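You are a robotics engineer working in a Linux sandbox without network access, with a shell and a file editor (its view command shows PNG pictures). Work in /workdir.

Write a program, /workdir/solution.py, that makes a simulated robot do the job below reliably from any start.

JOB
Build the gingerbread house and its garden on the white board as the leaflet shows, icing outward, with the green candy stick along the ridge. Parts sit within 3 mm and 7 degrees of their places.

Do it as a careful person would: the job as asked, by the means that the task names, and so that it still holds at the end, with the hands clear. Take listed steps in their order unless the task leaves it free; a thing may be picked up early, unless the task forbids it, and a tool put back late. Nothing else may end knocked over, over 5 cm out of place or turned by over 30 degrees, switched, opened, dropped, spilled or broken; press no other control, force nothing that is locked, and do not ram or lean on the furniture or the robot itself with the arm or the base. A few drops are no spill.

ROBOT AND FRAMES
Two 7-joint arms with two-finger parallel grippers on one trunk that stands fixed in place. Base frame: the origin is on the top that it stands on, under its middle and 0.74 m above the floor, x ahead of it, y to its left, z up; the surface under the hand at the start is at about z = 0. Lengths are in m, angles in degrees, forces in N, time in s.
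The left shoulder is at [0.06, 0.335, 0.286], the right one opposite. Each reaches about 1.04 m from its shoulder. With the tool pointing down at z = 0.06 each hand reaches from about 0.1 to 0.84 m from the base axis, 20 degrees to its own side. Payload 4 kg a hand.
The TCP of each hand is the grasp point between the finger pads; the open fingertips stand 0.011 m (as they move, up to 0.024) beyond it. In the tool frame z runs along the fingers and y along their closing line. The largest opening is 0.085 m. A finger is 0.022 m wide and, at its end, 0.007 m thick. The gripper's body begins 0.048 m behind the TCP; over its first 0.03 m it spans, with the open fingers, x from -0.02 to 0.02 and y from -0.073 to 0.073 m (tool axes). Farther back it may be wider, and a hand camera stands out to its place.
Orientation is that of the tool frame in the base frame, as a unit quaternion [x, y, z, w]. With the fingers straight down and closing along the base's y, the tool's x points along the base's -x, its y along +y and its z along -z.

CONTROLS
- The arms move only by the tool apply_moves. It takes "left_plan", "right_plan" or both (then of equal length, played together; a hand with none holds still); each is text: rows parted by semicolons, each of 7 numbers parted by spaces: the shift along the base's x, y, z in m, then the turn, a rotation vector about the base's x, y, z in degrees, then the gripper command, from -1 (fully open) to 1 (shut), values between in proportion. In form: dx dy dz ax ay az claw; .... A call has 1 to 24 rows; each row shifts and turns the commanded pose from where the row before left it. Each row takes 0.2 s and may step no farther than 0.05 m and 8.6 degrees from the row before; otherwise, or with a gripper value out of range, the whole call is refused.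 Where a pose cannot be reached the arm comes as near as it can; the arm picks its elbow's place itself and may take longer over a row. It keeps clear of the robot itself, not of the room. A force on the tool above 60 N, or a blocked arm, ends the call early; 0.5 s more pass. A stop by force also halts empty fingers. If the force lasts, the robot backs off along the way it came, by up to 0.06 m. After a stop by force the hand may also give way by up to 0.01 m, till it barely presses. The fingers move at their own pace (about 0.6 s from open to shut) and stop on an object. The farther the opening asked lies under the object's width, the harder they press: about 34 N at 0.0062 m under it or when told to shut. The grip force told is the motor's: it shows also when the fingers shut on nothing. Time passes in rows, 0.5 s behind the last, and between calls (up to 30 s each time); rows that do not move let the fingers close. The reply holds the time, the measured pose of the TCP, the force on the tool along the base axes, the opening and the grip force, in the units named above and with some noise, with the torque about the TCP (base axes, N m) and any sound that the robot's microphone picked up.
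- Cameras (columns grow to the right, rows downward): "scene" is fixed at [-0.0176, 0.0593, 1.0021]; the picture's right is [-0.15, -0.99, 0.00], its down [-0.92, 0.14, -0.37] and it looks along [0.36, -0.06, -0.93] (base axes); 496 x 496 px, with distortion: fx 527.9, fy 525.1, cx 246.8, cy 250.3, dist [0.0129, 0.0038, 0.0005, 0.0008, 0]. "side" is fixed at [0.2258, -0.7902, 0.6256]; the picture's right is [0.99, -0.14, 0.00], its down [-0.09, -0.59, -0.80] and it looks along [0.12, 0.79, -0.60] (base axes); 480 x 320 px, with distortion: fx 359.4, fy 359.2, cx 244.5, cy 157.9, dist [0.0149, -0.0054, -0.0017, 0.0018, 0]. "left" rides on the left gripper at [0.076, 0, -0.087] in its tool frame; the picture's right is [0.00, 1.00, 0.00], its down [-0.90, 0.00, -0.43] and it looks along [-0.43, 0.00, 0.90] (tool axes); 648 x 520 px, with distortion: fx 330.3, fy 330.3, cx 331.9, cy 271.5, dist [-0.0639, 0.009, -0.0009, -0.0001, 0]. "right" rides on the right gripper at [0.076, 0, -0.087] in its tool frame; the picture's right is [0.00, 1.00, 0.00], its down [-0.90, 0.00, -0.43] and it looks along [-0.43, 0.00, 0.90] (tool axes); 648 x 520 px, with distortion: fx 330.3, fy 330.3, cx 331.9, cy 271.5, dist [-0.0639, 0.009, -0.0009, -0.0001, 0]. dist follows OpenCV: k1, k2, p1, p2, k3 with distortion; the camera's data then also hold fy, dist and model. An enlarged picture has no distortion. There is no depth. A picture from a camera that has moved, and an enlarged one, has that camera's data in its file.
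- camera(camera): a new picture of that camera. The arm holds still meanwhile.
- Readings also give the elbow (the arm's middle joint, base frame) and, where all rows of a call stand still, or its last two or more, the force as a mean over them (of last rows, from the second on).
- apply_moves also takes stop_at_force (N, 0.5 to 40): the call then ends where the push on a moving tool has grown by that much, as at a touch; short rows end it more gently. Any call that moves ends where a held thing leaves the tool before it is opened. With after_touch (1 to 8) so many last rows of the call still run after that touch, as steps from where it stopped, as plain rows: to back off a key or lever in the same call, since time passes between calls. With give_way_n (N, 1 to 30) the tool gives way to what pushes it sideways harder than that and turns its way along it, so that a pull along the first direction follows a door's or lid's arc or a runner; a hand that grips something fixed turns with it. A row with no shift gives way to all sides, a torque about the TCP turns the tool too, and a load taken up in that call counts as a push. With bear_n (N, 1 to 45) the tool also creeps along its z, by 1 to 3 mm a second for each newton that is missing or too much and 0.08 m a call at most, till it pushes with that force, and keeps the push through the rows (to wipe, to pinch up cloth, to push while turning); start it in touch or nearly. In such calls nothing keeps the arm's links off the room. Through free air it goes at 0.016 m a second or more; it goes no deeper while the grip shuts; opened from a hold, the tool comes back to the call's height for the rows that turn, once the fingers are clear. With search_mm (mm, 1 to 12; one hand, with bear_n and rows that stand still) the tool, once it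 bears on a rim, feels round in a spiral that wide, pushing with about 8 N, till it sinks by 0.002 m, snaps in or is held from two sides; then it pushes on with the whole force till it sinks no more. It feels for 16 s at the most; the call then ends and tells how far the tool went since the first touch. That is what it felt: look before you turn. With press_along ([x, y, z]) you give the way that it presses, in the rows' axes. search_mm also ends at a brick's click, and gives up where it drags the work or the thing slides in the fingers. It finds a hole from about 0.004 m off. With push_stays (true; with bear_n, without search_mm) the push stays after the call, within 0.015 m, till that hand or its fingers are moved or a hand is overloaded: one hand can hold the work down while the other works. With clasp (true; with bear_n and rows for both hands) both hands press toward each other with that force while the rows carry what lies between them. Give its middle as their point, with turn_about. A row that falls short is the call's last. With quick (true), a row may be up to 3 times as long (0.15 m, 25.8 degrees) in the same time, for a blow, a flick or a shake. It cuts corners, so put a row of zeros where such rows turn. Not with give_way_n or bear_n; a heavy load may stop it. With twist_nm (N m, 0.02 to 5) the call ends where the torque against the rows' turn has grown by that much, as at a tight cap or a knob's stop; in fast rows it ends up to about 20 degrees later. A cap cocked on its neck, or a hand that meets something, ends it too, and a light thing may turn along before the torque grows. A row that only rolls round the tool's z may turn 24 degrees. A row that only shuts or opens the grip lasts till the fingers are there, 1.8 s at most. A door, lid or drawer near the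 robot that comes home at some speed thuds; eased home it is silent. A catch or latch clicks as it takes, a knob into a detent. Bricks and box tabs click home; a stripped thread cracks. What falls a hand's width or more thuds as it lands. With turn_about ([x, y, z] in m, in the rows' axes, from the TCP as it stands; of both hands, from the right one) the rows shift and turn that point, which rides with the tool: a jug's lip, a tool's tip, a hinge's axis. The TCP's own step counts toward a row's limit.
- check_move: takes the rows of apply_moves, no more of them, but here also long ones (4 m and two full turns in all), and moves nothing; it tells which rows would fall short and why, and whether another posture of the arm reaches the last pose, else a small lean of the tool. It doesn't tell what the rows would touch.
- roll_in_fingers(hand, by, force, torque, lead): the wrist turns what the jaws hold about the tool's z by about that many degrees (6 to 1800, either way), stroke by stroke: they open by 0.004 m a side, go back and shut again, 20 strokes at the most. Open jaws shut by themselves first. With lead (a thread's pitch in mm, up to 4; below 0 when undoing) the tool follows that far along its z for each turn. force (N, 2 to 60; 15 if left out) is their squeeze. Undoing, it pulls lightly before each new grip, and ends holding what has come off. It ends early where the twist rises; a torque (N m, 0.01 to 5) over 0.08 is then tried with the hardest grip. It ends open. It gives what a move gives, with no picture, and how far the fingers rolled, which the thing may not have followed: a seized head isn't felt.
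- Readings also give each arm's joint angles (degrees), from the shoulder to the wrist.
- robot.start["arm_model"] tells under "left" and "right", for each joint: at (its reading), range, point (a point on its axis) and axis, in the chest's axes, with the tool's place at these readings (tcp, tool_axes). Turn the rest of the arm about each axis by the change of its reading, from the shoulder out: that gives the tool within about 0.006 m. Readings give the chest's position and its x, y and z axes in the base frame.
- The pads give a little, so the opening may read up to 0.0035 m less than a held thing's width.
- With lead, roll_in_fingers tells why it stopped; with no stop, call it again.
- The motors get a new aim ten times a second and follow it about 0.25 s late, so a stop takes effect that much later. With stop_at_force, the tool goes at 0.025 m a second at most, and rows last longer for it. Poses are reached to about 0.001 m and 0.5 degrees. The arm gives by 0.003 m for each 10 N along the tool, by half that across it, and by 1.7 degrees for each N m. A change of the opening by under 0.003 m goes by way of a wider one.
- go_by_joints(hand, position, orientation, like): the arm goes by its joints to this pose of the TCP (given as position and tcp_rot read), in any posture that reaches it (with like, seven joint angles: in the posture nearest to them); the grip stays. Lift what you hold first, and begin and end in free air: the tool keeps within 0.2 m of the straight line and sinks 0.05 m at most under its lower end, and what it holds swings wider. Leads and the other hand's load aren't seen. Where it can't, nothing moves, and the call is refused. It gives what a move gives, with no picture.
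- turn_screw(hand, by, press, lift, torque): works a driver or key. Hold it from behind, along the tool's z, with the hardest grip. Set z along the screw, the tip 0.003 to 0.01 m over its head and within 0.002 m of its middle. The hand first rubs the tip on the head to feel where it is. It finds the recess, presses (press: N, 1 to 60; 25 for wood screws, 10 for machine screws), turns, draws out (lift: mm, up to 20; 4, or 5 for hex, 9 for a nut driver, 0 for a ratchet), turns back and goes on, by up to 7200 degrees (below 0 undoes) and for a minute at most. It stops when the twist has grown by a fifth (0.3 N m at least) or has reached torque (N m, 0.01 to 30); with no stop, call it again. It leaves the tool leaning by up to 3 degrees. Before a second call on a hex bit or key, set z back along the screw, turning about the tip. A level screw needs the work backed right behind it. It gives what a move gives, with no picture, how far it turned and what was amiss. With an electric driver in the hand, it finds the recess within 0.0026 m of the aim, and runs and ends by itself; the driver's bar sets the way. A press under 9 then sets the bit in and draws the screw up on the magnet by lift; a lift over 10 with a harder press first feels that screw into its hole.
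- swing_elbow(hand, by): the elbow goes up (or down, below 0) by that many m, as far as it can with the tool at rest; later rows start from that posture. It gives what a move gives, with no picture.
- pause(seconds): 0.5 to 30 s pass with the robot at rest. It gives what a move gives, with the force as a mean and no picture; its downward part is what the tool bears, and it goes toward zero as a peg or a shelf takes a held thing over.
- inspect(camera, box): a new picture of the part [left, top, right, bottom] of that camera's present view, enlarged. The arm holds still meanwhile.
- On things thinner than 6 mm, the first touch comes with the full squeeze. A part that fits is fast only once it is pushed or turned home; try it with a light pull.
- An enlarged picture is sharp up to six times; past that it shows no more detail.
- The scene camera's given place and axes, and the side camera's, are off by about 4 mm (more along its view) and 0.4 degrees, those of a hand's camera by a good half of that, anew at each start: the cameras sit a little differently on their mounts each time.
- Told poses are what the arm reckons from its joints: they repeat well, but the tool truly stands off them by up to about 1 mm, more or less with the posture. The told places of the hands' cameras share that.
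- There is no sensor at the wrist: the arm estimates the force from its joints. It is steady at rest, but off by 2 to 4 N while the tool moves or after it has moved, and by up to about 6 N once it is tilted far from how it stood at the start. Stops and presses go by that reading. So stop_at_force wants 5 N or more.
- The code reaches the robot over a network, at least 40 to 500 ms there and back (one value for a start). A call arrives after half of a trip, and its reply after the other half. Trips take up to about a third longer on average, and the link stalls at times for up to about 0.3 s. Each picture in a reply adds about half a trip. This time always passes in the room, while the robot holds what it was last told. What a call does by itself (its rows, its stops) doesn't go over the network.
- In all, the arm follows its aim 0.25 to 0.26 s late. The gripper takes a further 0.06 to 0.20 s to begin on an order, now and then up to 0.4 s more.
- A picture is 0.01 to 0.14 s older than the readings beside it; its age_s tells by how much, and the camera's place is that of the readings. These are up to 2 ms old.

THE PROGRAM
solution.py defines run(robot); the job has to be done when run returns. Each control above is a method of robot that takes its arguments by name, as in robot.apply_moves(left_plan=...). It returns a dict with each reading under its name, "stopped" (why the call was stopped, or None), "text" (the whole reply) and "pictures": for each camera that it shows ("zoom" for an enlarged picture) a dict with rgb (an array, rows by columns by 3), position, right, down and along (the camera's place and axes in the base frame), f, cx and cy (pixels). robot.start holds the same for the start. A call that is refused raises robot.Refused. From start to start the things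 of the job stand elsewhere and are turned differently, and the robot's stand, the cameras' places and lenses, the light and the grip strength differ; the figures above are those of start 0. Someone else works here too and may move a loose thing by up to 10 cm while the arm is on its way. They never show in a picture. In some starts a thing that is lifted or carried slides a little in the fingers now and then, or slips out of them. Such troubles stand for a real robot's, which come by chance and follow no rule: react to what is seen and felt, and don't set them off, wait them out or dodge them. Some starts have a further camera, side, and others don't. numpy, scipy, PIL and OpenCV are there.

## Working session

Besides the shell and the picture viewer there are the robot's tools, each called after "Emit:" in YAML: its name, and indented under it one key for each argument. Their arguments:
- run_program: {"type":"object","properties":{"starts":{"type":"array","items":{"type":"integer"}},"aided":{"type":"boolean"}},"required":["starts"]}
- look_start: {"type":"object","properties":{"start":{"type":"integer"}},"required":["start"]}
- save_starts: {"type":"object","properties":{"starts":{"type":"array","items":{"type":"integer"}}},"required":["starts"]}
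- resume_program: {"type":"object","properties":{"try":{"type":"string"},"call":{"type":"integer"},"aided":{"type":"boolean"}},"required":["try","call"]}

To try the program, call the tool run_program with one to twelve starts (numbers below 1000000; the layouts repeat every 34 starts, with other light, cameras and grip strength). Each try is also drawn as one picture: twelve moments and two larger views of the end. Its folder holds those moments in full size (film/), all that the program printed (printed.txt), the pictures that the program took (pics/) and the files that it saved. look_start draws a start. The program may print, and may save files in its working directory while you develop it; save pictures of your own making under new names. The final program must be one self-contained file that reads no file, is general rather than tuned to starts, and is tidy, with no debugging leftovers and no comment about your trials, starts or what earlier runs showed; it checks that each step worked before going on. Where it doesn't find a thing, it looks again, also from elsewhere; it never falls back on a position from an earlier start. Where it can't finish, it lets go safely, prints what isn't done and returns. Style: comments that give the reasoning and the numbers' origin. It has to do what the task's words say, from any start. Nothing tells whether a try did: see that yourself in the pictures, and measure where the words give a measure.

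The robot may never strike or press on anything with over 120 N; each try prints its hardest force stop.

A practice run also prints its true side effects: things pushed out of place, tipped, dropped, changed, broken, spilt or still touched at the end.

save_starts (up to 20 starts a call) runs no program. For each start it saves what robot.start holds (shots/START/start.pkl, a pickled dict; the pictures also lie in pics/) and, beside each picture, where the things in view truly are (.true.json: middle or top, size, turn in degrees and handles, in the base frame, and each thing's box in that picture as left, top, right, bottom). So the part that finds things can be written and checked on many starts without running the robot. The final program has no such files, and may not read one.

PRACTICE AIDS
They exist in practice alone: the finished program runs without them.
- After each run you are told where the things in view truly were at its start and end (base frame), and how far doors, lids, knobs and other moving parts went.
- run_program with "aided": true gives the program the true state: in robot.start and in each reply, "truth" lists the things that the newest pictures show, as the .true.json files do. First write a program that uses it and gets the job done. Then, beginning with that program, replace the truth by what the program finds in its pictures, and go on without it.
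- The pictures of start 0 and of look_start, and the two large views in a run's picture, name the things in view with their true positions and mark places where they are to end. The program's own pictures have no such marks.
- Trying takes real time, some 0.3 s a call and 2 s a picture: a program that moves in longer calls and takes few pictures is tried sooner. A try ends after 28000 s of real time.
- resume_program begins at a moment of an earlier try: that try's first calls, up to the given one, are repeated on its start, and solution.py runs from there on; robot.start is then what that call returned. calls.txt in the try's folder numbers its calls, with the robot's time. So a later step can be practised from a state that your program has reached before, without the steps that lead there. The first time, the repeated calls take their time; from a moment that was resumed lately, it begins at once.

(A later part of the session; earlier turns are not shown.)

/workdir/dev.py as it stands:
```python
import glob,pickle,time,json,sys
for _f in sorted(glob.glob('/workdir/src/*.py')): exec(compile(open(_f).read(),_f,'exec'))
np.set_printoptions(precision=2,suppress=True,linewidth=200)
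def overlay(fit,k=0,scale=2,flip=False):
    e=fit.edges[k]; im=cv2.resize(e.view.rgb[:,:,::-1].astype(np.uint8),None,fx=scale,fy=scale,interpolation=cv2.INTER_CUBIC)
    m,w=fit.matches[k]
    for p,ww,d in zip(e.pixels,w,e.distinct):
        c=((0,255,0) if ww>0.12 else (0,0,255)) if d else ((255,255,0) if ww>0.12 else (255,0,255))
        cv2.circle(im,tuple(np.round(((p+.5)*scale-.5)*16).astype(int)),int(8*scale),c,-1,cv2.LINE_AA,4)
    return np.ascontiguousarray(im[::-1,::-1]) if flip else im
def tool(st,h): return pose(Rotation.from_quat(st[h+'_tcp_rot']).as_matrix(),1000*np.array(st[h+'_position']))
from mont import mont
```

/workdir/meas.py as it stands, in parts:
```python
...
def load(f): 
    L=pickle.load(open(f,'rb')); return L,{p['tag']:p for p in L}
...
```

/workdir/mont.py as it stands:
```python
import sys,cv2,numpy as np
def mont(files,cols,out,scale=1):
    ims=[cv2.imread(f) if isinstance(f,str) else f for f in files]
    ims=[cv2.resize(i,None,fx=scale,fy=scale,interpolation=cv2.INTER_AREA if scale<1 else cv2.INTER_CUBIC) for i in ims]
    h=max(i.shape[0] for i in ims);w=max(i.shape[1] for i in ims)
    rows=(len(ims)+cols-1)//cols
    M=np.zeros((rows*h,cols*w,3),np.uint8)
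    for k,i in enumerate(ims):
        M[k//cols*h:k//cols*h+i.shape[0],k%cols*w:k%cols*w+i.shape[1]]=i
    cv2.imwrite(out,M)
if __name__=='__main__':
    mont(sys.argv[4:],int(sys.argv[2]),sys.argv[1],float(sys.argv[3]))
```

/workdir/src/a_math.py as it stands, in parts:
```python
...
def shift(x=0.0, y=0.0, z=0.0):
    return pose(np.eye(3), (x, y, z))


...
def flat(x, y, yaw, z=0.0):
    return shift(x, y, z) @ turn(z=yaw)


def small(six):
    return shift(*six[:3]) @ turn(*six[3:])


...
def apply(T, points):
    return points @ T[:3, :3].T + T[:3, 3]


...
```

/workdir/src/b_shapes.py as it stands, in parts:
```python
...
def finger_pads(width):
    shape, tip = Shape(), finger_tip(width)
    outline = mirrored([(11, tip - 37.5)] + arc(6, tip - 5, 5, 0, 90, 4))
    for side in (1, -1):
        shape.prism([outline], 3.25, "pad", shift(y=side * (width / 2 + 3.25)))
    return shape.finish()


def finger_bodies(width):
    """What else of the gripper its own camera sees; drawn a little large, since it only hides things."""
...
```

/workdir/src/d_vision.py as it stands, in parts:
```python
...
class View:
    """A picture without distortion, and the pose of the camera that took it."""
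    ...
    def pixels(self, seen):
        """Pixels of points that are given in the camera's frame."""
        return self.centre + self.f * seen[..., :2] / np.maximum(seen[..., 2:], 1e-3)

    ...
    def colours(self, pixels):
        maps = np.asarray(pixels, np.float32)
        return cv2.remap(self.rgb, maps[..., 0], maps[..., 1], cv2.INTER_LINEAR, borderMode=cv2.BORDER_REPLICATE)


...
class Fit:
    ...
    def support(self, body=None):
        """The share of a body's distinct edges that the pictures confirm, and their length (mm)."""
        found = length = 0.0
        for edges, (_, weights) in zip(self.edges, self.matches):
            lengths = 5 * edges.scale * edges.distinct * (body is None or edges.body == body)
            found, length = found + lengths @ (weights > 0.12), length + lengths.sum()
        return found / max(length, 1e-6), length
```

```bash
cd /workdir && cat src/c_kin.py && cat src/d_vision.py && cat rb.py && cat t1.py
```

```text
# ---------------------------------------------------------------- the arms' kinematics

class Chain:
    """One arm, from robot.start["arm_model"]. Every method works on a whole batch."""

    def __init__(self, model, chest):
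        self.limits = np.array(model["range"], float)
        points = apply(chest, 1000 * np.array(model["point"]))
        axes = unit(np.array(model["axis"]) @ chest[:3, :3].T)
        tool = chest @ pose(Rotation.from_matrix(np.array(model["tool_axes"]).T).as_matrix(),
                            1000 * np.array(model["tcp"]))
        # Turn each joint back to zero, where the arm points straight up.
        for j, angle in enumerate(model["at"]):
            back = shift(*points[j]) @ turn(*(-angle * axes[j])) @ shift(*-points[j])
            points[j + 1:], axes[j + 1:] = apply(back, points[j + 1:]), axes[j + 1:] @ back[:3, :3].T
            tool = back @ tool
        self.points, self.axes, self.tool = points, axes, tool
        self.signs = np.sign(axes[:, 1] + axes[:, 2])
        self.shoulder = points[1]
        self.upper, self.fore = points[3, 2] - points[1, 2], points[5, 2] - points[3, 2]
        self.hand = tool[2, 3] - points[5, 2]

    def forward(self, q):
        """Tool poses, and each joint's point and axis, for the postures q."""
        q = np.radians(np.atleast_2d(q))
        R, t = np.tile(np.eye(3), (len(q), 1, 1)), np.zeros((len(q), 3))
        points, axes = np.empty((len(q), 7, 3)), np.empty((len(q), 7, 3))
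        for j in range(7):
            points[:, j], axes[:, j] = R @ self.points[j] + t, R @ self.axes[j]
            R = R @ turns_about(self.axes[j], q[:, j])
            t = points[:, j] - R @ self.points[j]
        T = np.tile(np.eye(4), (len(q), 1, 1))
        T[:, :3, :3], T[:, :3, 3] = R @ self.tool[:3, :3], R @ self.tool[:3, 3] + t
        return T, points, axes

    def refine(self, q, goals, rounds=4):
        """The postures nearest to q that reach the goals, and whether they do."""
        q = np.array(q, float)
        for k in range(rounds + 1):
            T, points, axes = self.forward(q)
            spin = Rotation.from_matrix(goals[:, :3, :3] @ T[:, :3, :3].transpose(0, 2, 1)).as_rotvec()
            error = np.c_[(goals[:, :3, 3] - T[:, :3, 3]) / self.hand, spin]
            if k < rounds:
                J = np.concatenate([np.cross(axes, T[:, None, :3, 3] - points) / self.hand, axes], 2)
                gain = np.linalg.solve(J.transpose(0, 2, 1) @ J + 1e-3 * np.eye(6), error[..., None])
                q += np.degrees(J @ gain)[..., 0]
        return q, np.abs(error).max(1) < 0.005

    def slack(self, q):
        """Degrees left to the nearest joint limit."""
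        return np.minimum(q - self.limits[:, 0], self.limits[:, 1] - q).min(-1)

    def postures(self, goals, swivels=(0, 20, -20, 40, -40, 60, -60, 80, -80)):
        """All postures that reach the goals, with the number of the goal that each belongs to.

        The closed form for a ball-jointed shoulder and wrist gives them for each swivel of the elbow
        (0 is straight up); refine takes care of the real arm's small offsets.
        """
        index = np.repeat(np.arange(len(goals)), len(swivels))
        swivel = np.radians(np.tile(swivels, len(goals)))[:, None]
        line = goals[index, :3, 3] - self.hand * goals[index, :3, 2] - self.shoulder
        reach, along = np.linalg.norm(line, axis=1, keepdims=True), unit(line)
        up = unit(vec(0, 0, 1) - along * along[:, 2:])
        out = up * np.cos(swivel) + np.cross(along, up) * np.sin(swivel)
        cos = np.clip((self.upper ** 2 + reach ** 2 - self.fore ** 2) / (2 * self.upper * reach), -1, 1)
        upper = along * cos + out * np.sqrt(1 - cos ** 2)
        hinge = np.cross(out, along)
        bend = np.arccos(np.clip((unit(line - self.upper * upper) * upper).sum(1), -1, 1))
        shoulder = np.stack([np.cross(hinge, upper), hinge, upper], 2)
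        forearm = shoulder @ turns_about(vec(0, 1, 0), bend)
        wrist = forearm.transpose(0, 2, 1) @ goals[index, :3, :3] @ self.tool[:3, :3].T

        def zyz(R, side):
            return np.c_[np.arctan2(side * R[:, 1, 2], side * R[:, 0, 2]),
                         side * np.arccos(np.clip(R[:, 2, 2], -1, 1)),
                         np.arctan2(side * R[:, 2, 1], -side * R[:, 2, 0])]

        sides = list(itertools.product((1, -1), repeat=2))
        q = np.degrees(np.vstack([np.c_[zyz(shoulder, a), bend, zyz(wrist, b)] for a, b in sides])) * self.signs
        index = np.tile(index, len(sides))
        keep = (self.slack(q) > -3) & np.tile(cos[:, 0] < 0.995, len(sides))
        if not keep.any():
            return q[keep], index[keep]
        q, good = self.refine(q[keep], goals[index[keep]], 3)
        good &= self.slack(q) > 0
        return q[good], index[keep][good]
# ---------------------------------------------------------------- pictures, and fitting shapes to them

class View:
    """A picture without distortion, and the pose of the camera that took it."""

    def __init__(self, picture):
        self.f, self.centre = picture["f"], vec(picture["cx"], picture["cy"])
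        rgb = np.ascontiguousarray(picture["rgb"])
        if picture.get("dist") is not None:
            ideal = np.array([(self.f, 0, picture["cx"]), (0, self.f, picture["cy"]), (0, 0, 1)])
            real = ideal.copy()
            real[1, 1] = picture.get("fy", self.f)
            rgb = cv2.undistort(rgb, real, np.array(picture["dist"], float), None, ideal)
        self.rgb = rgb.astype(np.float32)
        self.size = vec(*rgb.shape[1::-1])
        axes = np.array([picture["right"], picture["down"], picture["along"]]).T
        self.T = pose(Rotation.from_matrix(axes).as_matrix(), 1000 * np.array(picture["position"]))

    def pixels(self, seen):
        """Pixels of points that are given in the camera's frame."""
        return self.centre + self.f * seen[..., :2] / np.maximum(seen[..., 2:], 1e-3)

    def project(self, points):
        return self.pixels(apply(inv(self.T), points))

    def inside(self, pixels, margin=0):
        return ((pixels >= margin) & (pixels <= self.size - 1 - margin)).all(-1)

    def rays(self, pixels):
        pixels = np.asarray(pixels, float)
        return np.concatenate([(pixels - self.centre) / self.f, np.ones_like(pixels[..., :1])], -1) @ self.T[:3, :3].T

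    def on_level(self, pixels, z):
        rays = self.rays(pixels)
        return self.T[:3, 3] + rays * (z - self.T[2, 3]) / np.minimum(rays[..., 2:], -1e-3)

    def colours(self, pixels):
        maps = np.asarray(pixels, np.float32)
        return cv2.remap(self.rgb, maps[..., 0], maps[..., 1], cv2.INTER_LINEAR, borderMode=cv2.BORDER_REPLICATE)


def clipped(loop, near=15.0):
    """The part of a loop that lies before the camera."""
    if loop[:, 2].min() >= near:
        return loop
    kept = []
    for a, b in zip(loop, np.roll(loop, -1, 0)):
        if a[2] >= near:
            kept.append(a)
        if (a[2] >= near) != (b[2] >= near):
            kept.append(a + (b - a) * (near - a[2]) / (b[2] - a[2]))
    return np.array(kept).reshape(-1, 3)


def render(view, bodies):
    """For each pixel: one over the depth, the number of the body (-1: the table) and its material.

    bodies are pairs of a shape and its pose in the camera's frame.
    """
    width, height = view.size.astype(int)
    nearness = np.zeros((height, width), np.float32)
    which, material = np.full((height, width), -1, np.int16), np.zeros((height, width), np.int8)
    us = ((np.arange(width) - view.centre[0]) / view.f).astype(np.float32)
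    vs = ((np.arange(height) - view.centre[1]) / view.f).astype(np.float32)
    for number, (shape, T) in enumerate(bodies):
        normals = shape.normals @ T[:3, :3].T
        offsets = shape.offsets + normals @ T[:3, 3]
        for i in np.flatnonzero(offsets < -1e-3):
            loops = [np.clip(view.pixels(c), -2e4, 2e4) for c in (clipped(apply(T, p)) for p in shape.faces[i][0])
                     if len(c)]
            if not loops:
                continue
            x0, y0 = np.maximum(np.floor(loops[0].min(0)), 0).astype(int)
            x1, y1 = np.minimum(np.ceil(loops[0].max(0)) + 1, view.size).astype(int)
            if x1 <= x0 or y1 <= y0:
                continue
            mask = np.zeros((y1 - y0, x1 - x0), np.uint8)
            cv2.fillPoly(mask, [np.round((p - (x0, y0)) * 16).astype(np.int32) for p in loops], 1, shift=4)
            a, b, c = normals[i] / offsets[i]
            depths = np.maximum(apply(T, shape.faces[i][0][0])[:, 2], 15)
            near = np.clip(a * us[x0:x1] + b * vs[y0:y1, None] + c, 1 / depths.max(), 1 / depths.min())
            area = np.s_[y0:y1, x0:x1]
            front = (mask > 0) & (near > nearness[area])
            nearness[area][front], which[area][front], material[area][front] = near[front], number, shape.materials[i]
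    return nearness, which, material


# Differences of log colour don't depend on exposure or colour cast. Brightness counts least, since
# shadows change it as much as materials do.
FEATURES = vec((1, -1, 0), (0, 0.6, -0.6), (0.12, 0.17, 0.06))
SIGNATURES = np.log(np.array(list(COLOURS.values())) + 8.0) @ FEATURES.T


class Edges:
    """Points on the visible edges of some bodies, and the colour steps found near each in a picture."""

    def __init__(self, view, bodies, tracked, reach):
        self.view = view
        nearness, which, material = render(view, bodies)
        parts = [(np.full(len(p[0]), k), *p) for k in tracked for p in [self.outline(view, *bodies[k])]]
        body, points, ways, marks = (np.concatenate(column) for column in zip(*parts))
        poses = np.array([T for _, T in bodies])[body]
        seen = np.einsum("nij,nj->ni", poses[:, :3, :3], points) + poses[:, :3, 3]
        pixels = view.pixels(seen)
        along = unit(view.pixels(seen + 0.1 * np.einsum("nij,nj->ni", poses[:, :3, :3], ways)) - pixels)
        normals = np.c_[-along[:, 1], along[:, 0]]
        keep = view.inside(pixels, 5) & (seen[:, 2] > 20)
        body, points, marks, seen, pixels, normals = (a[keep] for a in (body, points, marks, seen, pixels, normals))

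        # What the drawing shows on the two sides tells whether an edge is visible, and how it should look.
        sides = [tuple(np.round(pixels + s * normals).astype(int).T[::-1]) for s in (-2.5, 2.5)]
        slack = 3 + 8 * seen[:, 2] / view.f
        hidden = [(nearness[s] > 1 / np.maximum(seen[:, 2] - np.where(which[s] == body, 3 * slack, slack), 1))
                  for s in sides]
        own = [which[s] == body for s in sides]
        before, after = material[sides[0]], material[sides[1]]
        keep = ~hidden[0] & ~hidden[1] & np.where(marks, own[0] & own[1], own[0] | own[1])
        before = np.where(marks, MATERIALS.index("hole"), before)
        self.body, self.points, self.normals = body[keep], points[keep], normals[keep]
        self.pixels, self.scale = pixels[keep], seen[keep, 2] / view.f
        self.contrast = SIGNATURES[after[keep]] - SIGNATURES[before[keep]]
        self.distinct = np.linalg.norm(self.contrast, axis=1) > 0.05
        self.search(reach)

    @staticmethod
    def outline(view, shape, T):
        """Points every 5 pixels on creases, silhouettes and marks, with the edges' directions."""
        eye = inv(T)[:3, 3]
        facing = (shape.normals @ eye > shape.offsets)[shape.edge_faces]
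        edges = shape.edges[(facing[:, 0] != facing[:, 1]) | (facing[:, 0] & shape.sharp)]
        count = len(edges)
        edges = np.concatenate([edges] + [np.stack([m, np.roll(m, -1, 0)], 1) for m in shape.marks])
        ends = np.clip(view.pixels(apply(T, edges)), -2000, 2600)
        lengths = np.linalg.norm(ends[:, 1] - ends[:, 0], axis=1)
        counts = np.where(lengths > 1.5, np.ceil(lengths / 5), 0).astype(int)
        edge = np.repeat(np.arange(len(edges)), counts)
        part = (np.arange(len(edge)) - np.repeat(np.cumsum(counts) - counts, counts) + 0.5) / counts[edge]
        ways = edges[edge, 1] - edges[edge, 0]
        return edges[edge, 0] + part[:, None] * ways, unit(ways), edge >= count

    def search(self, reach):
        """The peaks of the expected colour step along each normal: their offsets (pixels) and merits."""
        self.offsets = self.merits = np.zeros((len(self.pixels), 1))
        if not len(self.pixels):
            return
        span = int(np.clip(reach / np.median(self.scale), 3, 70)) + 4
        steps = np.arange(-span, span + 1.0)
        line = self.pixels[:, None] + steps[:, None] * self.normals[:, None]
        along = np.c_[self.normals[:, 1], -self.normals[:, 0]][:, None]
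        profile = sum(self.view.colours(line + s * along) for s in (-1.2, 0, 1.2)) / 3
        slope = gaussian_filter1d(profile, 1.0, 1, order=1) / (gaussian_filter1d(profile, 3.0, 1) + 8) @ FEATURES.T
        answer = np.where(self.distinct[:, None], np.einsum("nsk,nk->ns", slope, unit(self.contrast)),
                          np.abs(slope[..., 2]))
        a, b, c = answer[:, :-2], answer[:, 1:-1], answer[:, 2:]
        peak = (b > a) & (b >= c) & (b > 0.006)
        self.offsets = steps[1:-1] + np.where(peak, 0.5 * (c - a) / np.maximum(2 * b - a - c, 1e-9), 0)
        self.merits = np.where(peak, b ** 2 / (b ** 2 + 0.02 ** 2) * np.sqrt(np.abs(b) / b.max(1, keepdims=True)
                                                                             .clip(1e-6)), 0)

    def shifts(self, bodies):
        """How far (pixels) each point lies along its normal when the bodies have these poses."""
        poses = np.array([T for _, T in bodies])[self.body]
        seen = np.einsum("nij,nj->ni", poses[:, :3, :3], self.points) + poses[:, :3, 3]
        return ((self.view.pixels(seen) - self.pixels) * self.normals).sum(1)

    def match(self, shifts, width):
        """The likeliest peak for each point: its distance (mm) and its weight (0 to 1)."""
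        misses = (self.offsets - shifts[:, None]) * self.scale[:, None]
        weights = self.merits * np.exp(-0.5 * (misses / np.hypot(width, 0.8 * self.scale)[:, None]) ** 2)
        best = np.arange(len(shifts)), weights.argmax(1)
        return misses[best], weights[best]


class Fit:
    """Finds the numbers x for which drawn edges lie on the edges in the pictures.

    scene(x, k) gives the bodies in the frame of view k's camera; the first `tracked` of them are fitted,
    the others only hide things or lie behind them. sigma is how far each number is expected to be from 0.
    Each of the widths (mm) is one round, from coarse to fine.
    """

    def __init__(self, views, scene, tracked, sigma, widths):
        sigma = np.array(sigma, float)
        self.x = np.zeros(len(sigma))
        for width in widths:
            self.edges = [Edges(v, scene(self.x, k), range(tracked), 2.5 * width) for k, v in enumerate(views)]

            def shifts(x):
                return [e.shifts(scene(x, k)) for k, e in enumerate(self.edges)]

            def in_mm(values):
                return np.concatenate([v * e.scale for v, e in zip(values, self.edges)])

            here = in_mm(shifts(self.x))
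            J = np.array([(in_mm(shifts(self.x + 0.05 * d)) - here) / 0.05 for d in np.eye(len(sigma))]).T
            # Neighbouring points err together: 10 mm of edge count as one measurement of 0.25 mm.
            trust = np.concatenate([np.where(e.distinct, 1, 0.5) * 5 * e.scale / 10 / (0.25 ** 2 + (0.3 * e.scale) ** 2)
                                    for e in self.edges])
            for narrow in np.linspace(1, 0.5, 6):
                matches = [e.match(s, width * narrow) for e, s in zip(self.edges, shifts(self.x))]
                misses, weights = (np.concatenate(column) for column in zip(*matches))
                W = J.T * (weights * trust)
                self.information = W @ J + np.diag(sigma ** -2.0)
                self.x = self.x + np.linalg.solve(self.information, W @ misses - self.x / sigma ** 2)
        self.matches = [e.match(s, 0.5) for e, s in zip(self.edges, shifts(self.x))]

    def support(self, body=None):
        """The share of a body's distinct edges that the pictures confirm, and their length (mm)."""
        found = length = 0.0
        for edges, (_, weights) in zip(self.edges, self.matches):
            lengths = 5 * edges.scale * edges.distinct * (body is None or edges.body == body)
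            found, length = found + lengths @ (weights > 0.12), length + lengths.sum()
        return found / max(length, 1e-6), length
"""dev helpers"""
import numpy as np, pickle, time
from scipy.spatial.transform import Rotation as Rot
np.set_printoptions(precision=4,suppress=True,linewidth=200)
def rz(d): return Rot.from_euler('z',d,degrees=True).as_matrix()
def ry(d): return Rot.from_euler('y',d,degrees=True).as_matrix()
def rx(d): return Rot.from_euler('x',d,degrees=True).as_matrix()
DOWN=np.diag([-1.,1,-1])
CP=np.array([0.076,0,-0.087]); CA=np.array([-0.43,0,0.903])
class Bot:
    def __init__(s,robot):
        s.r=robot; s.last=robot.start; s.claw={'left':-1,'right':-1}; s.log=[]; s.cmd={h:s.pose(h) for h in('left','right')}
    def pose(s,h):
        return np.array(s.last[h+'_position']),Rot.from_quat(s.last[h+'_tcp_rot']).as_matrix()
    def call(s,h,rows,**k):
        t=time.time()
        r=s.r.apply_moves(**{h+'_plan':';'.join(' '.join('%.5f'%x for x in w) for w in rows)},**k)
        s.last=r
        if r['stopped']: print('STOPPED',r['stopped'])
        return r
    def move(s,h,p,R=None,step=0.045,ang=8,claw=None,fix=True,**k):
        p0,R0=s.cmd[h]
        if R is None:R=R0
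        if claw is not None:s.claw[h]=claw
        d=np.array(p)-p0; w=Rot.from_matrix(R@R0.T).as_rotvec(degrees=True)
        n=max(1,int(np.ceil(max(np.linalg.norm(d)/step,np.linalg.norm(w)/ang))))
        rows=[[*(d/n),*(w/n),s.claw[h]]]*n
        while rows:
            r=s.call(h,rows[:24],**k); rows=rows[24:]
            if r['stopped']:break
        p1,R1=s.pose(h); s.cmd[h]=(p1,R1) if r['stopped'] else (np.array(p),R)
        print('move',h,np.array(p),'err mm',(p1-p)*1e3,'deg',Rot.from_matrix(R1@R.T).as_rotvec(degrees=True).round(2),'t',r['clock'],'q',r[h+'_joint angles'],'F',r[h+'_ft_force'])
        return r
    def grip(s,h,c):
        s.claw[h]=c
        r=s.call(h,[[0,0,0,0,0,0,c]])
        print('grip',c,r[h+'_gripper_width'],r[h+'_grasp_force'],r[h+'_ft_force'],r['clock'])
        return r
    def shot(s,c,box=None,tag=None):
        r=s.r.camera(camera=c) if box is None else s.r.inspect(camera=c,box=[int(x) for x in box])
        p=dict(r['pictures'][c if box is None else 'zoom']); p['cam']=c; p['tag']=tag; p['box']=box
        p['state']={k:v for k,v in s.last.items() if k not in('pictures','text','arm_model','truth')}
        p['truth']=r.get('truth')
        s.log.append(p); return p
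    def save(s,name): pickle.dump(s.log,open(name,'wb'))
    def look(s,h,target,dist,yaw,tilt=0):
        R=rz(yaw)@ry(-tilt)@DOWN
        p=np.array(target)-R@(CP+CA*dist)
        return s.move(h,p,R)

    def zoomat(s,c,pic,P,half):
        d=np.array(P)-pic['position']; z=d@pic['along']; u=pic['cx']+pic['f']*(d@pic['right'])/z; v=pic['cy']+pic['f']*(d@pic['down'])/z
        H,W=pic['rgb'].shape[:2]; r=pic['f']*half/z
        return s.shot(c,[max(0,u-r*W/H),max(0,v-r),min(W,u+r*W/H),min(H,v+r)])
from dev import *
L=pickle.load(open('runs/004_start0/ex1.pkl','rb'))
for tag in ('board','boardz'):
  P=[p for p in L if p['tag']==tag]; V=[View(p) for p in P]; TT=[tool(p['state'],'left') for p in P]
  for v,T in list(zip(V,TT))[:3]: m=inv(T)@v.T; print(m[:3,3],Rotation.from_matrix(m[:3,:3]).as_rotvec(degrees=True))
  mount=inv(TT[0])@V[0].T
  pads,fb=finger_pads(85.2),finger_bodies(85.2)
  B=flat(398,39,89,20); L1=flat(360,269,-89,22)@shift(0,23); S1=flat(335,-192,-99,22)@shift(30,-23)
  ctx=[(SHAPES['large rack'],L1),(SHAPES['small rack'],S1)]+[(SHAPES[n],L1@T) for n,T in RACK_PLACES['large rack']]
  def scene(x,k):
    cam=V[k].T@inv(mount)@small(x[10+6*k:16+6*k])@mount@small(x[4:10]); ic=inv(cam); im=inv(mount@small(x[4:10]))
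    return [(SHAPES['board'],ic@B@small([x[0],x[1],x[2],0,0,x[3]])),(pads,im),(fb,im)]+[(s,ic@T) for s,T in ctx]
  t=time.time()
  f=Fit(V,scene,1,[3,3,.5,1,2,2,2,.3,.3,.3]+[.5,.5,.5,.08,.08,.08]*len(V),[3,1.5,.7,.5])
  print(time.time()-t,f.x[:4],f.x[4:10],f.support(0),np.sqrt(np.diag(np.linalg.inv(f.information)))[:10]); print(f.x[10:].reshape(-1,6))
mont([overlay(f,k,1.5) for k in (0,1,3,5)],2,'v/m1.png')
```

View /workdir/start0/pics/000_scene.png

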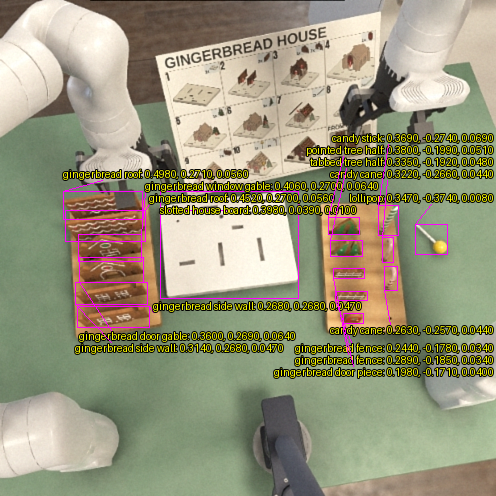

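```bash
cd /workdir && python -c "
from dev import *
for f in ['runs/005_start0/ex2.pkl','runs/006_start0/ex3.pkl','runs/007_start0/ex4.pkl']:
    L=pickle.load(open(f,'rb'))
    print(f,[(i,p['tag'],p['cam'][0],p['rgb'].shape[:2]) for i,p in enumerate(L)])
"; cat shots/0/pics/000_scene.true.json | head -c 3500
```

```text
runs/005_start0/ex2.pkl [(0, 'leaf', 'r', (520, 648)), (1, 'leaf', 'r', (520, 648)), (2, 'leaf', 'r', (520, 648)), (3, 'leaf', 'r', (520, 648)), (4, 'grip-1', 'r', (520, 648)), (5, 'grip0', 'r', (520, 648)), (6, 'grip0.41', 'r', (520, 648)), (7, 'grip0.7', 'r', (520, 648)), (8, 'grip1', 'r', (520, 648)), (9, 'grip0.41', 'r', (520, 648)), (10, 'gripall', 'r', (520, 648)), (11, 'gripside', 'r', (520, 648)), (12, 'wallpre', 'l', (520, 648)), (13, 'wallheld', 'l', (520, 648)), (14, 'wall', 'r', (520, 648)), (15, 'wallz', 'r', (520, 648)), (16, 'wallback', 'r', (520, 648)), (17, 'gable1pre', 'l', (520, 648)), (18, 'gable1held', 'l', (520, 648)), (19, 'gable1', 'r', (520, 648)), (20, 'gable1z', 'r', (520, 648)), (21, 'gable2pre', 'l', (520, 648)), (22, 'gable2held', 'l', (520, 648)), (23, 'gable2', 'r', (520, 648)), (24, 'gable2z', 'r', (520, 648)), (25, 'roofpre', 'l', (520, 648)), (26, 'roofheld', 'l', (520, 648)), (27, 'roof', 'r', (520, 648)), (28, 'roofz', 'r', (520, 648)), (29, 'roofback', 'r', (520, 648))]
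runs/006_start0/ex3.pkl [(0, 'rackside', 'l', (520, 648)), (1, 'racksidez', 'l', (520, 648)), (2, 'racktop', 'l', (520, 648)), (3, 'racktopz', 'l', (520, 648)), (4, 'bigtop', 'l', (520, 648)), (5, 'bigtopz', 'l', (520, 648)), (6, 'doorpre', 'r', (520, 648)), (7, 'doorheld', 'r', (520, 648)), (8, 'door', 'l', (520, 648)), (9, 'doorz', 'l', (520, 648)), (10, 'dooredge', 'l', (520, 648)), (11, 'doorback', 'l', (520, 648)), (12, 'fencepre', 'r', (520, 648)), (13, 'fenceheld', 'r', (520, 648)), (14, 'fence', 'l', (520, 648)), (15, 'fencez', 'l', (520, 648)), (16, 'fenceedge', 'l', (520, 648)), (17, 'fenceback', 'l', (520, 648)), (18, 'tree1pre', 'r', (520, 648)), (19, 'tree1held', 'r', (520, 648)), (20, 'tree1', 'l', (520, 648)), (21, 'tree1z', 'l', (520, 648)), (22, 'tree1edge', 'l', (520, 648)), (23, 'tree1back', 'l', (520, 648)), (24, 'tree2pre', 'r', (520, 648)), (25, 'tree2held', 'r', (520, 648)), (26, 'tree2', 'l', (520, 648)), (27, 'tree2z', 'l', (520, 648)), (28, 'tree2edge', 'l', (520, 648)), (29, 'tree2back', 'l', (520, 648)), (30, 'canepre', 'r', (520, 648)), (31, 'caneheld', 'r', (520, 648)), (32, 'cane', 'l', (520, 648)), (33, 'canez', 'l', (520, 648)), (34, 'stickpre', 'r', (520, 648)), (35, 'stickheld', 'r', (520, 648)), (36, 'stick', 'l', (520, 648)), (37, 'stickz', 'l', (520, 648))]
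runs/007_start0/ex4.pkl [(0, 'scene', 's', (496, 496)), (1, 'side', 's', (320, 480)), (2, 'scenez', 's', (496, 496)), (3, 'sidez', 's', (320, 480)), (4, 'sidez2', 's', (320, 480)), (5, 'pole', 'r', (520, 648)), (6, 'pole2', 'r', (520, 648)), (7, 'leaf', 'r', (520, 648))]
{"time_s": 0.0, "things": [{"name": "slotted house board", "centre": [0.398, 0.039, 0.01], "size": [0.26, 0.2, 0.02], "yaw": 89.0, "tilt": 0, "foot_top_z": [0.0, 0.02], "box": [160, 191, 298, 298]}, {"name": "gingerbread side wall", "centre": [0.268, 0.268, 0.047], "size": [0.12, 0.069, 0.007], "yaw": -89.0, "tilt": 90, "foot_top_z": [0.012, 0.081], "box": [77, 306, 149, 327]}, {"name": "gingerbread door gable", "centre": [0.36, 0.269, 0.064], "size": [0.112, 0.106, 0.007], "yaw": -89.0, "tilt": 90, "foot_top_z": [0.011, 0.117], "box": [79, 257, 143, 282]}, {"name": "gingerbread roof", "centre": [0.452, 0.27, 0.056], "size": [0.136, 0.09, 0.007], "yaw": -89.0, "tilt": 90, "foot_top_z": [0.011, 0.101], "box": [65, 210, 145, 241]}, {"name": "gingerbread fence", "centre": [0.244, -0.178, 0.034], "size": [0.056, 0.044, 0.007], "yaw": -99.0, "tilt": 90, "foot_top_z": [0.012, 0.056], "box": [335, 291, 367, 300]}, {"name": "candy cane", "centre": [0.263, -0.257, 0.044], "size": [0.033, 0.008, 0.081], "yaw": -9.0, "tilt": 2, "foot_top_z": [0.003, 0.085], "box": [384, 266, 397, 290]}, {"name": "gingerbread side wall", "centre": [0.314, 0.268, 0.047], "size": [0.12, 0.069, 0.007], "yaw": -89.0, "tilt": 90, "foot_top_z": [0.012, 0.081], "box": [75, 282, 147, 304]}, {"name": "gingerbread window gable", "centre": [0.406, 0.27, 0.064], "size": [0.112, 0.106, 0.007], "yaw": -89.0, "tilt": 90, "foot_top_z": [0.011, 0.117], "box": [78, 234, 141, 261]}, {"name": "gingerbread roof", "centre": [0.498, 0.271, 0.056], "size":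 [0.136, 0.09, 0.007], "yaw": -89.0, "tilt": 90, "foot_top_z": [0.011, 0.101], "box": [63, 191, 142, 219]}, {"name": "gingerbread fence", "centre": [0.289, -0.185, 0.034], "size": [0.056, 0.044, 0.007], "yaw": -99.0, "tilt": 90, "foot_top_z": [0.012, 0.056], "box": [333, 268, 364, 278]}, {"name": "candy cane", "centre": [0.322, -0.266, 0.044], "size": [0.033, 0.008, 0.081], "yaw": -9.0, "tilt": 3, "foot_top_z": [0.003, 0.085], "box": [382, 237, 393, 262]}, {"name": "gingerbread door piece", "centre": [0.198, -0.171, 0.04], "size": [0.032, 0.056, 0.007], "yaw": -99.0, "tilt": 90, "foot_top_z": [0.012, 0.068], "box": [343, 313, 363, 323]}, {"name": "tabbed tree half", "centre": [0.335, -0.192, 0.048], "size": [0.062, 0.072, 0.007], "yaw": -99.0, "tilt": 90, "foot_top_z": [0.012, 0.084], "box": [330, 240, 362, 256]}, {"name": "pointed tree half", "centre": [0.38, -0.199, 0.051], "size": [0.062, 0.08, 0.007], "yaw": -99.0, "tilt": 90, "foot_top_z": [0.011, 0.091], "box": [328, 217, 359, 234]}, {"name": "lollipop", "centre": [0.347, -0.374, 0.008], "size": [0.026, 0.026, 0.08], "yaw": -66.0, "tilt": 81, "foot_top_z": [-0.013, 0.03], "box": [415, 224, 447, 254]}, {"name": "candy stick", "centre": [0.369, -0.274, 0.069], "size": [0.011, 0.011, 0.13], "yaw": -9.0, "tilt": 0, "foot_top_z": [0.004, 0.134], "box": [378, 205, 398, 235]}]}
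```

```bash
cd /workdir && python -c "
from dev import *
L=pickle.load(open('runs/005_start0/ex2.pkl','rb'))
mont([np.ascontiguousarray(L[i]['rgb'][:,:,::-1]) for i in range(4)],2,'v/m1.png')
L=pickle.load(open('runs/006_start0/ex3.pkl','rb'))
mont([np.ascontiguousarray(L[i]['rgb'][:,:,::-1]) for i in (0,2,3,4)],2,'v/m2.png')
"
```

```text
(no output)
```

View /workdir/v/m1.png

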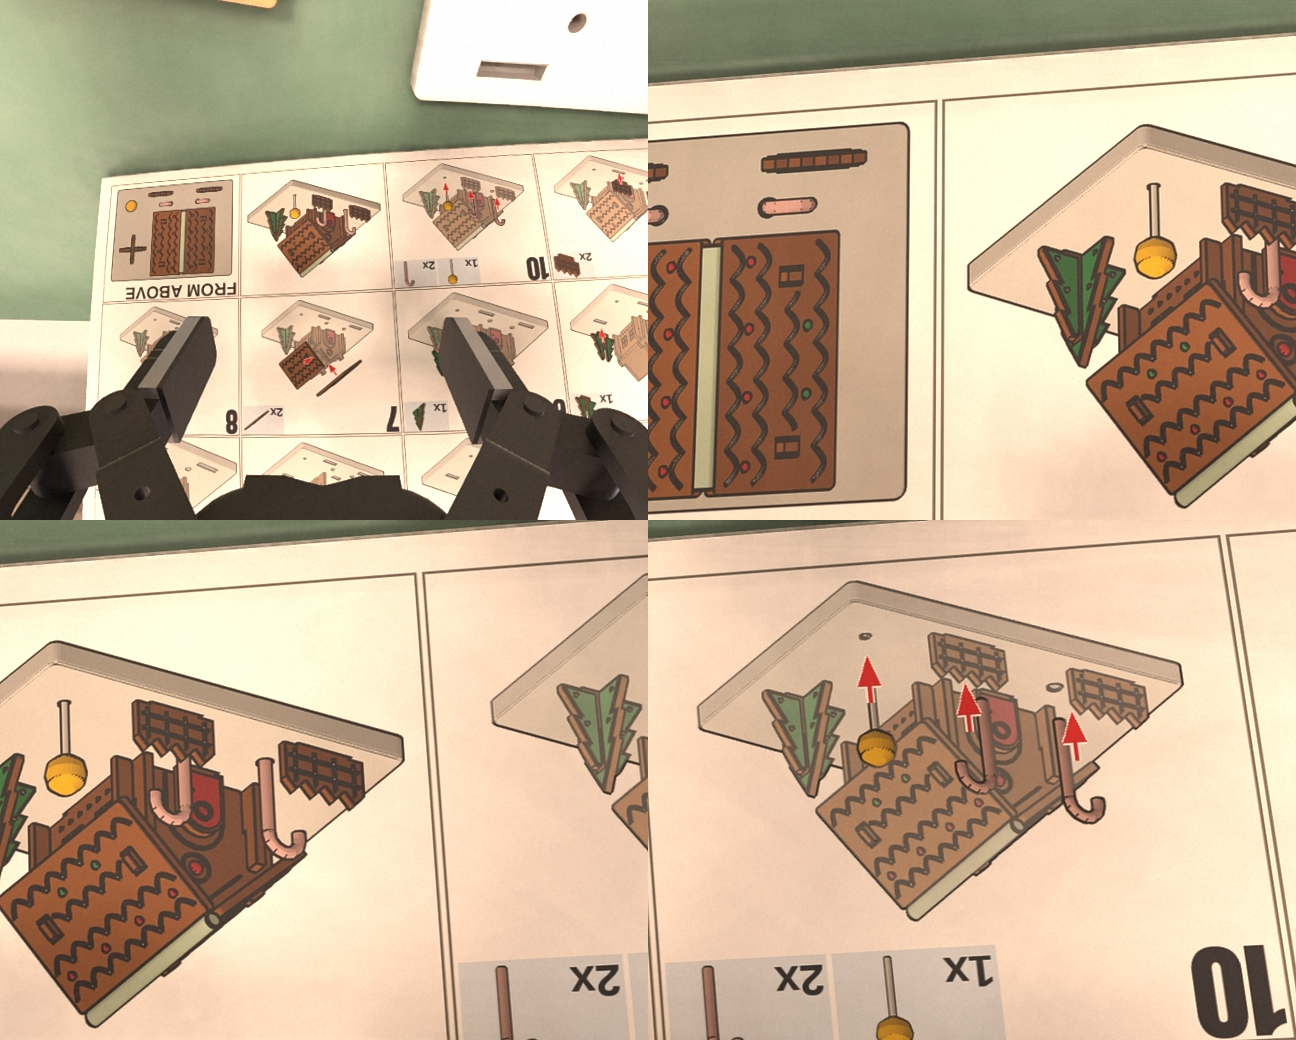

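View /workdir/v/m2.png

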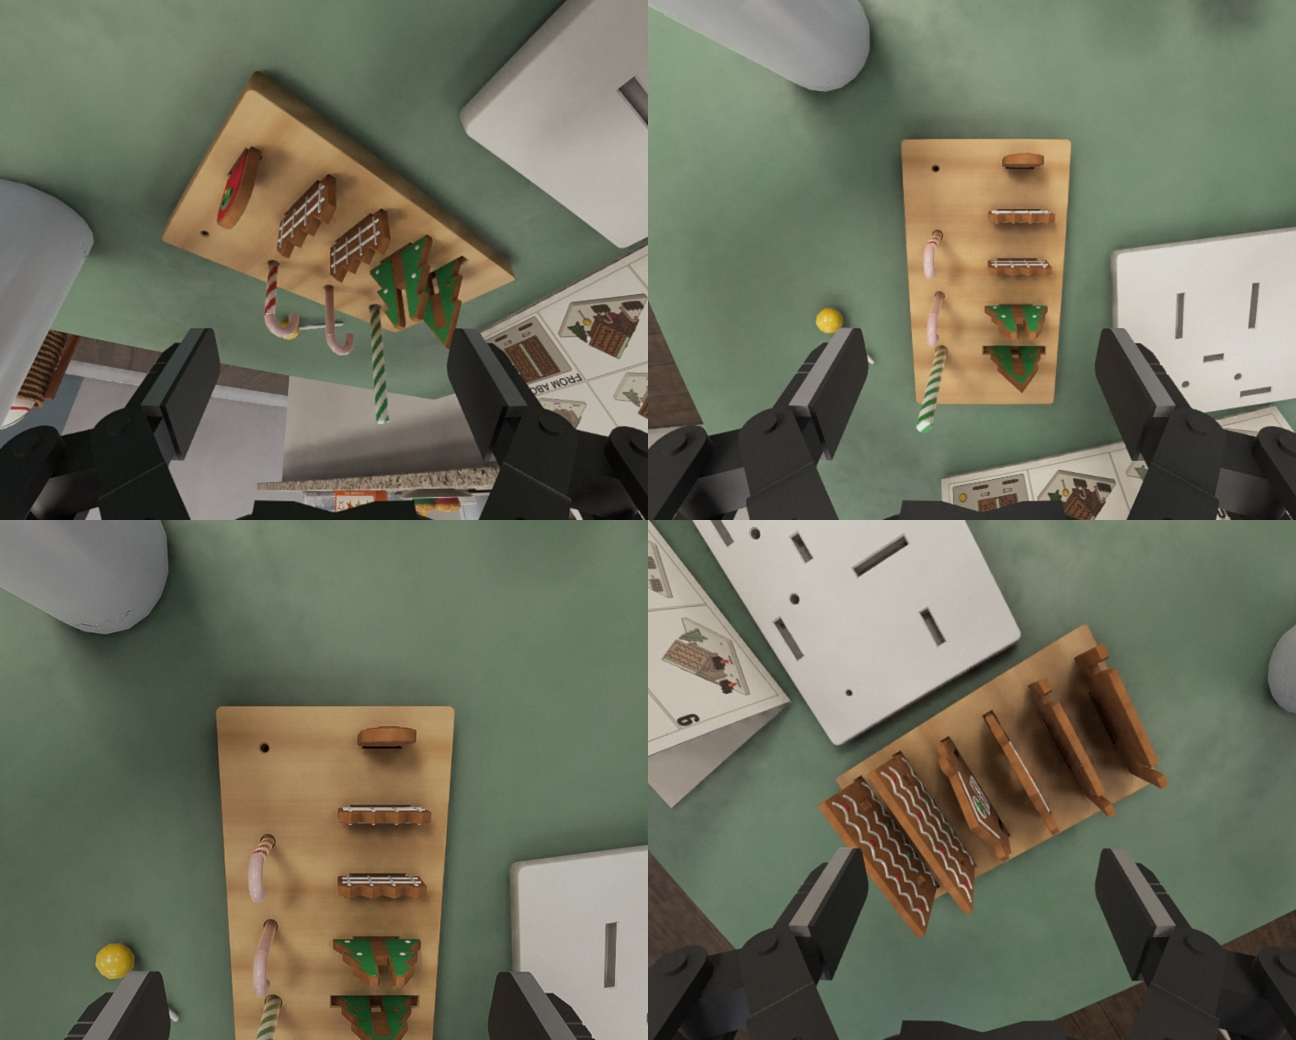

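```bash
cd /workdir && cat > t2.py <<'E'
from dev import *
L=pickle.load(open('runs/006_start0/ex3.pkl','rb'))
P=L[:6]; V=[View(p) for p in P]; TT=[tool(p['state'],'left') for p in P]
mount=inv(TT[0])@V[0].T
pads,fb=finger_pads(85.2),finger_bodies(85.2)
B=flat(398,39,89,20); L1=flat(360,269,-89,22)@shift(0,23); S1=flat(335,-192,-99,22)@shift(30,-23)
def scene(x,k):
    cam=V[k].T@small(x[9:15]); ic=inv(cam); im=inv(mount@small(x[9:15]))
    l=L1@flat(*x[3:6]); s=S1@flat(*x[6:9])
    return [(SHAPES['board'],ic@B@flat(*x[:3]))]+[(SHAPES[n],ic@l@T) for n,T in RACK_PLACES['large rack']]+[(SHAPES[n],ic@s@T) for n,T in RACK_PLACES['small rack'][:5]]+[(SHAPES['large rack'],ic@l),(SHAPES['small rack'],ic@s),(pads,im),(fb,im)]
t=time.time()
f=Fit(V,scene,12,[3,3,1]*3+[2,2,2,.3,.3,.3],[3,1.5,.7,.5])
print(time.time()-t,f.x,[np.round(f.support(k)[0],2) for k in range(12)])
x=f.x
ims=[]
for k,R in ((2,S1@flat(*x[6:9])),(0,S1@flat(*x[6:9])),(4,L1@flat(*x[3:6])),(5,L1@flat(*x[3:6]))):
    v=V[k]; cam=v.T@small(x[9:15])
    g=np.stack(np.meshgrid(np.arange(-100,100,1/3),np.arange(160,-160,-1/3)),-1)
    pts=apply(R,np.concatenate([g,0*g[...,:1]],-1))
    im=v.colours(v.pixels(apply(inv(cam),pts)))[:,:,::-1].astype(np.uint8).copy()
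    for a in range(-100,100,10): cv2.line(im,((a+100)*3,0),((a+100)*3,959),(255,255,0) if a%50 else (0,0,255),1) if a in(-80,-70,70,80,0) else None
    for a in (-150,-140,-130,130,140,150,0): cv2.line(im,(0,(160-a)*3),(599,(160-a)*3),(255,255,0),1)
    ims.append(im)
mont(ims[:3],3,'v/m1.png')
mont([overlay(f,k,1.5) for k in (1,2,4,5)],2,'v/m2.png')
E
python t2.py
```

```text
0.506805419921875 [ 0.03 -1.38 -0.13 -0.22  0.14 -0.09  1.01  0.01  0.17 -0.59 -1.71  0.35 -0.27 -0.11 -0.16] [np.float64(1.0), np.float64(0.95), np.float64(0.65), np.float64(0.67), np.float64(0.48), np.float64(0.58), np.float64(0.98), np.float64(0.92), np.float64(0.81), np.float64(0.88), np.float64(0.58), np.float64(0.76)]
```

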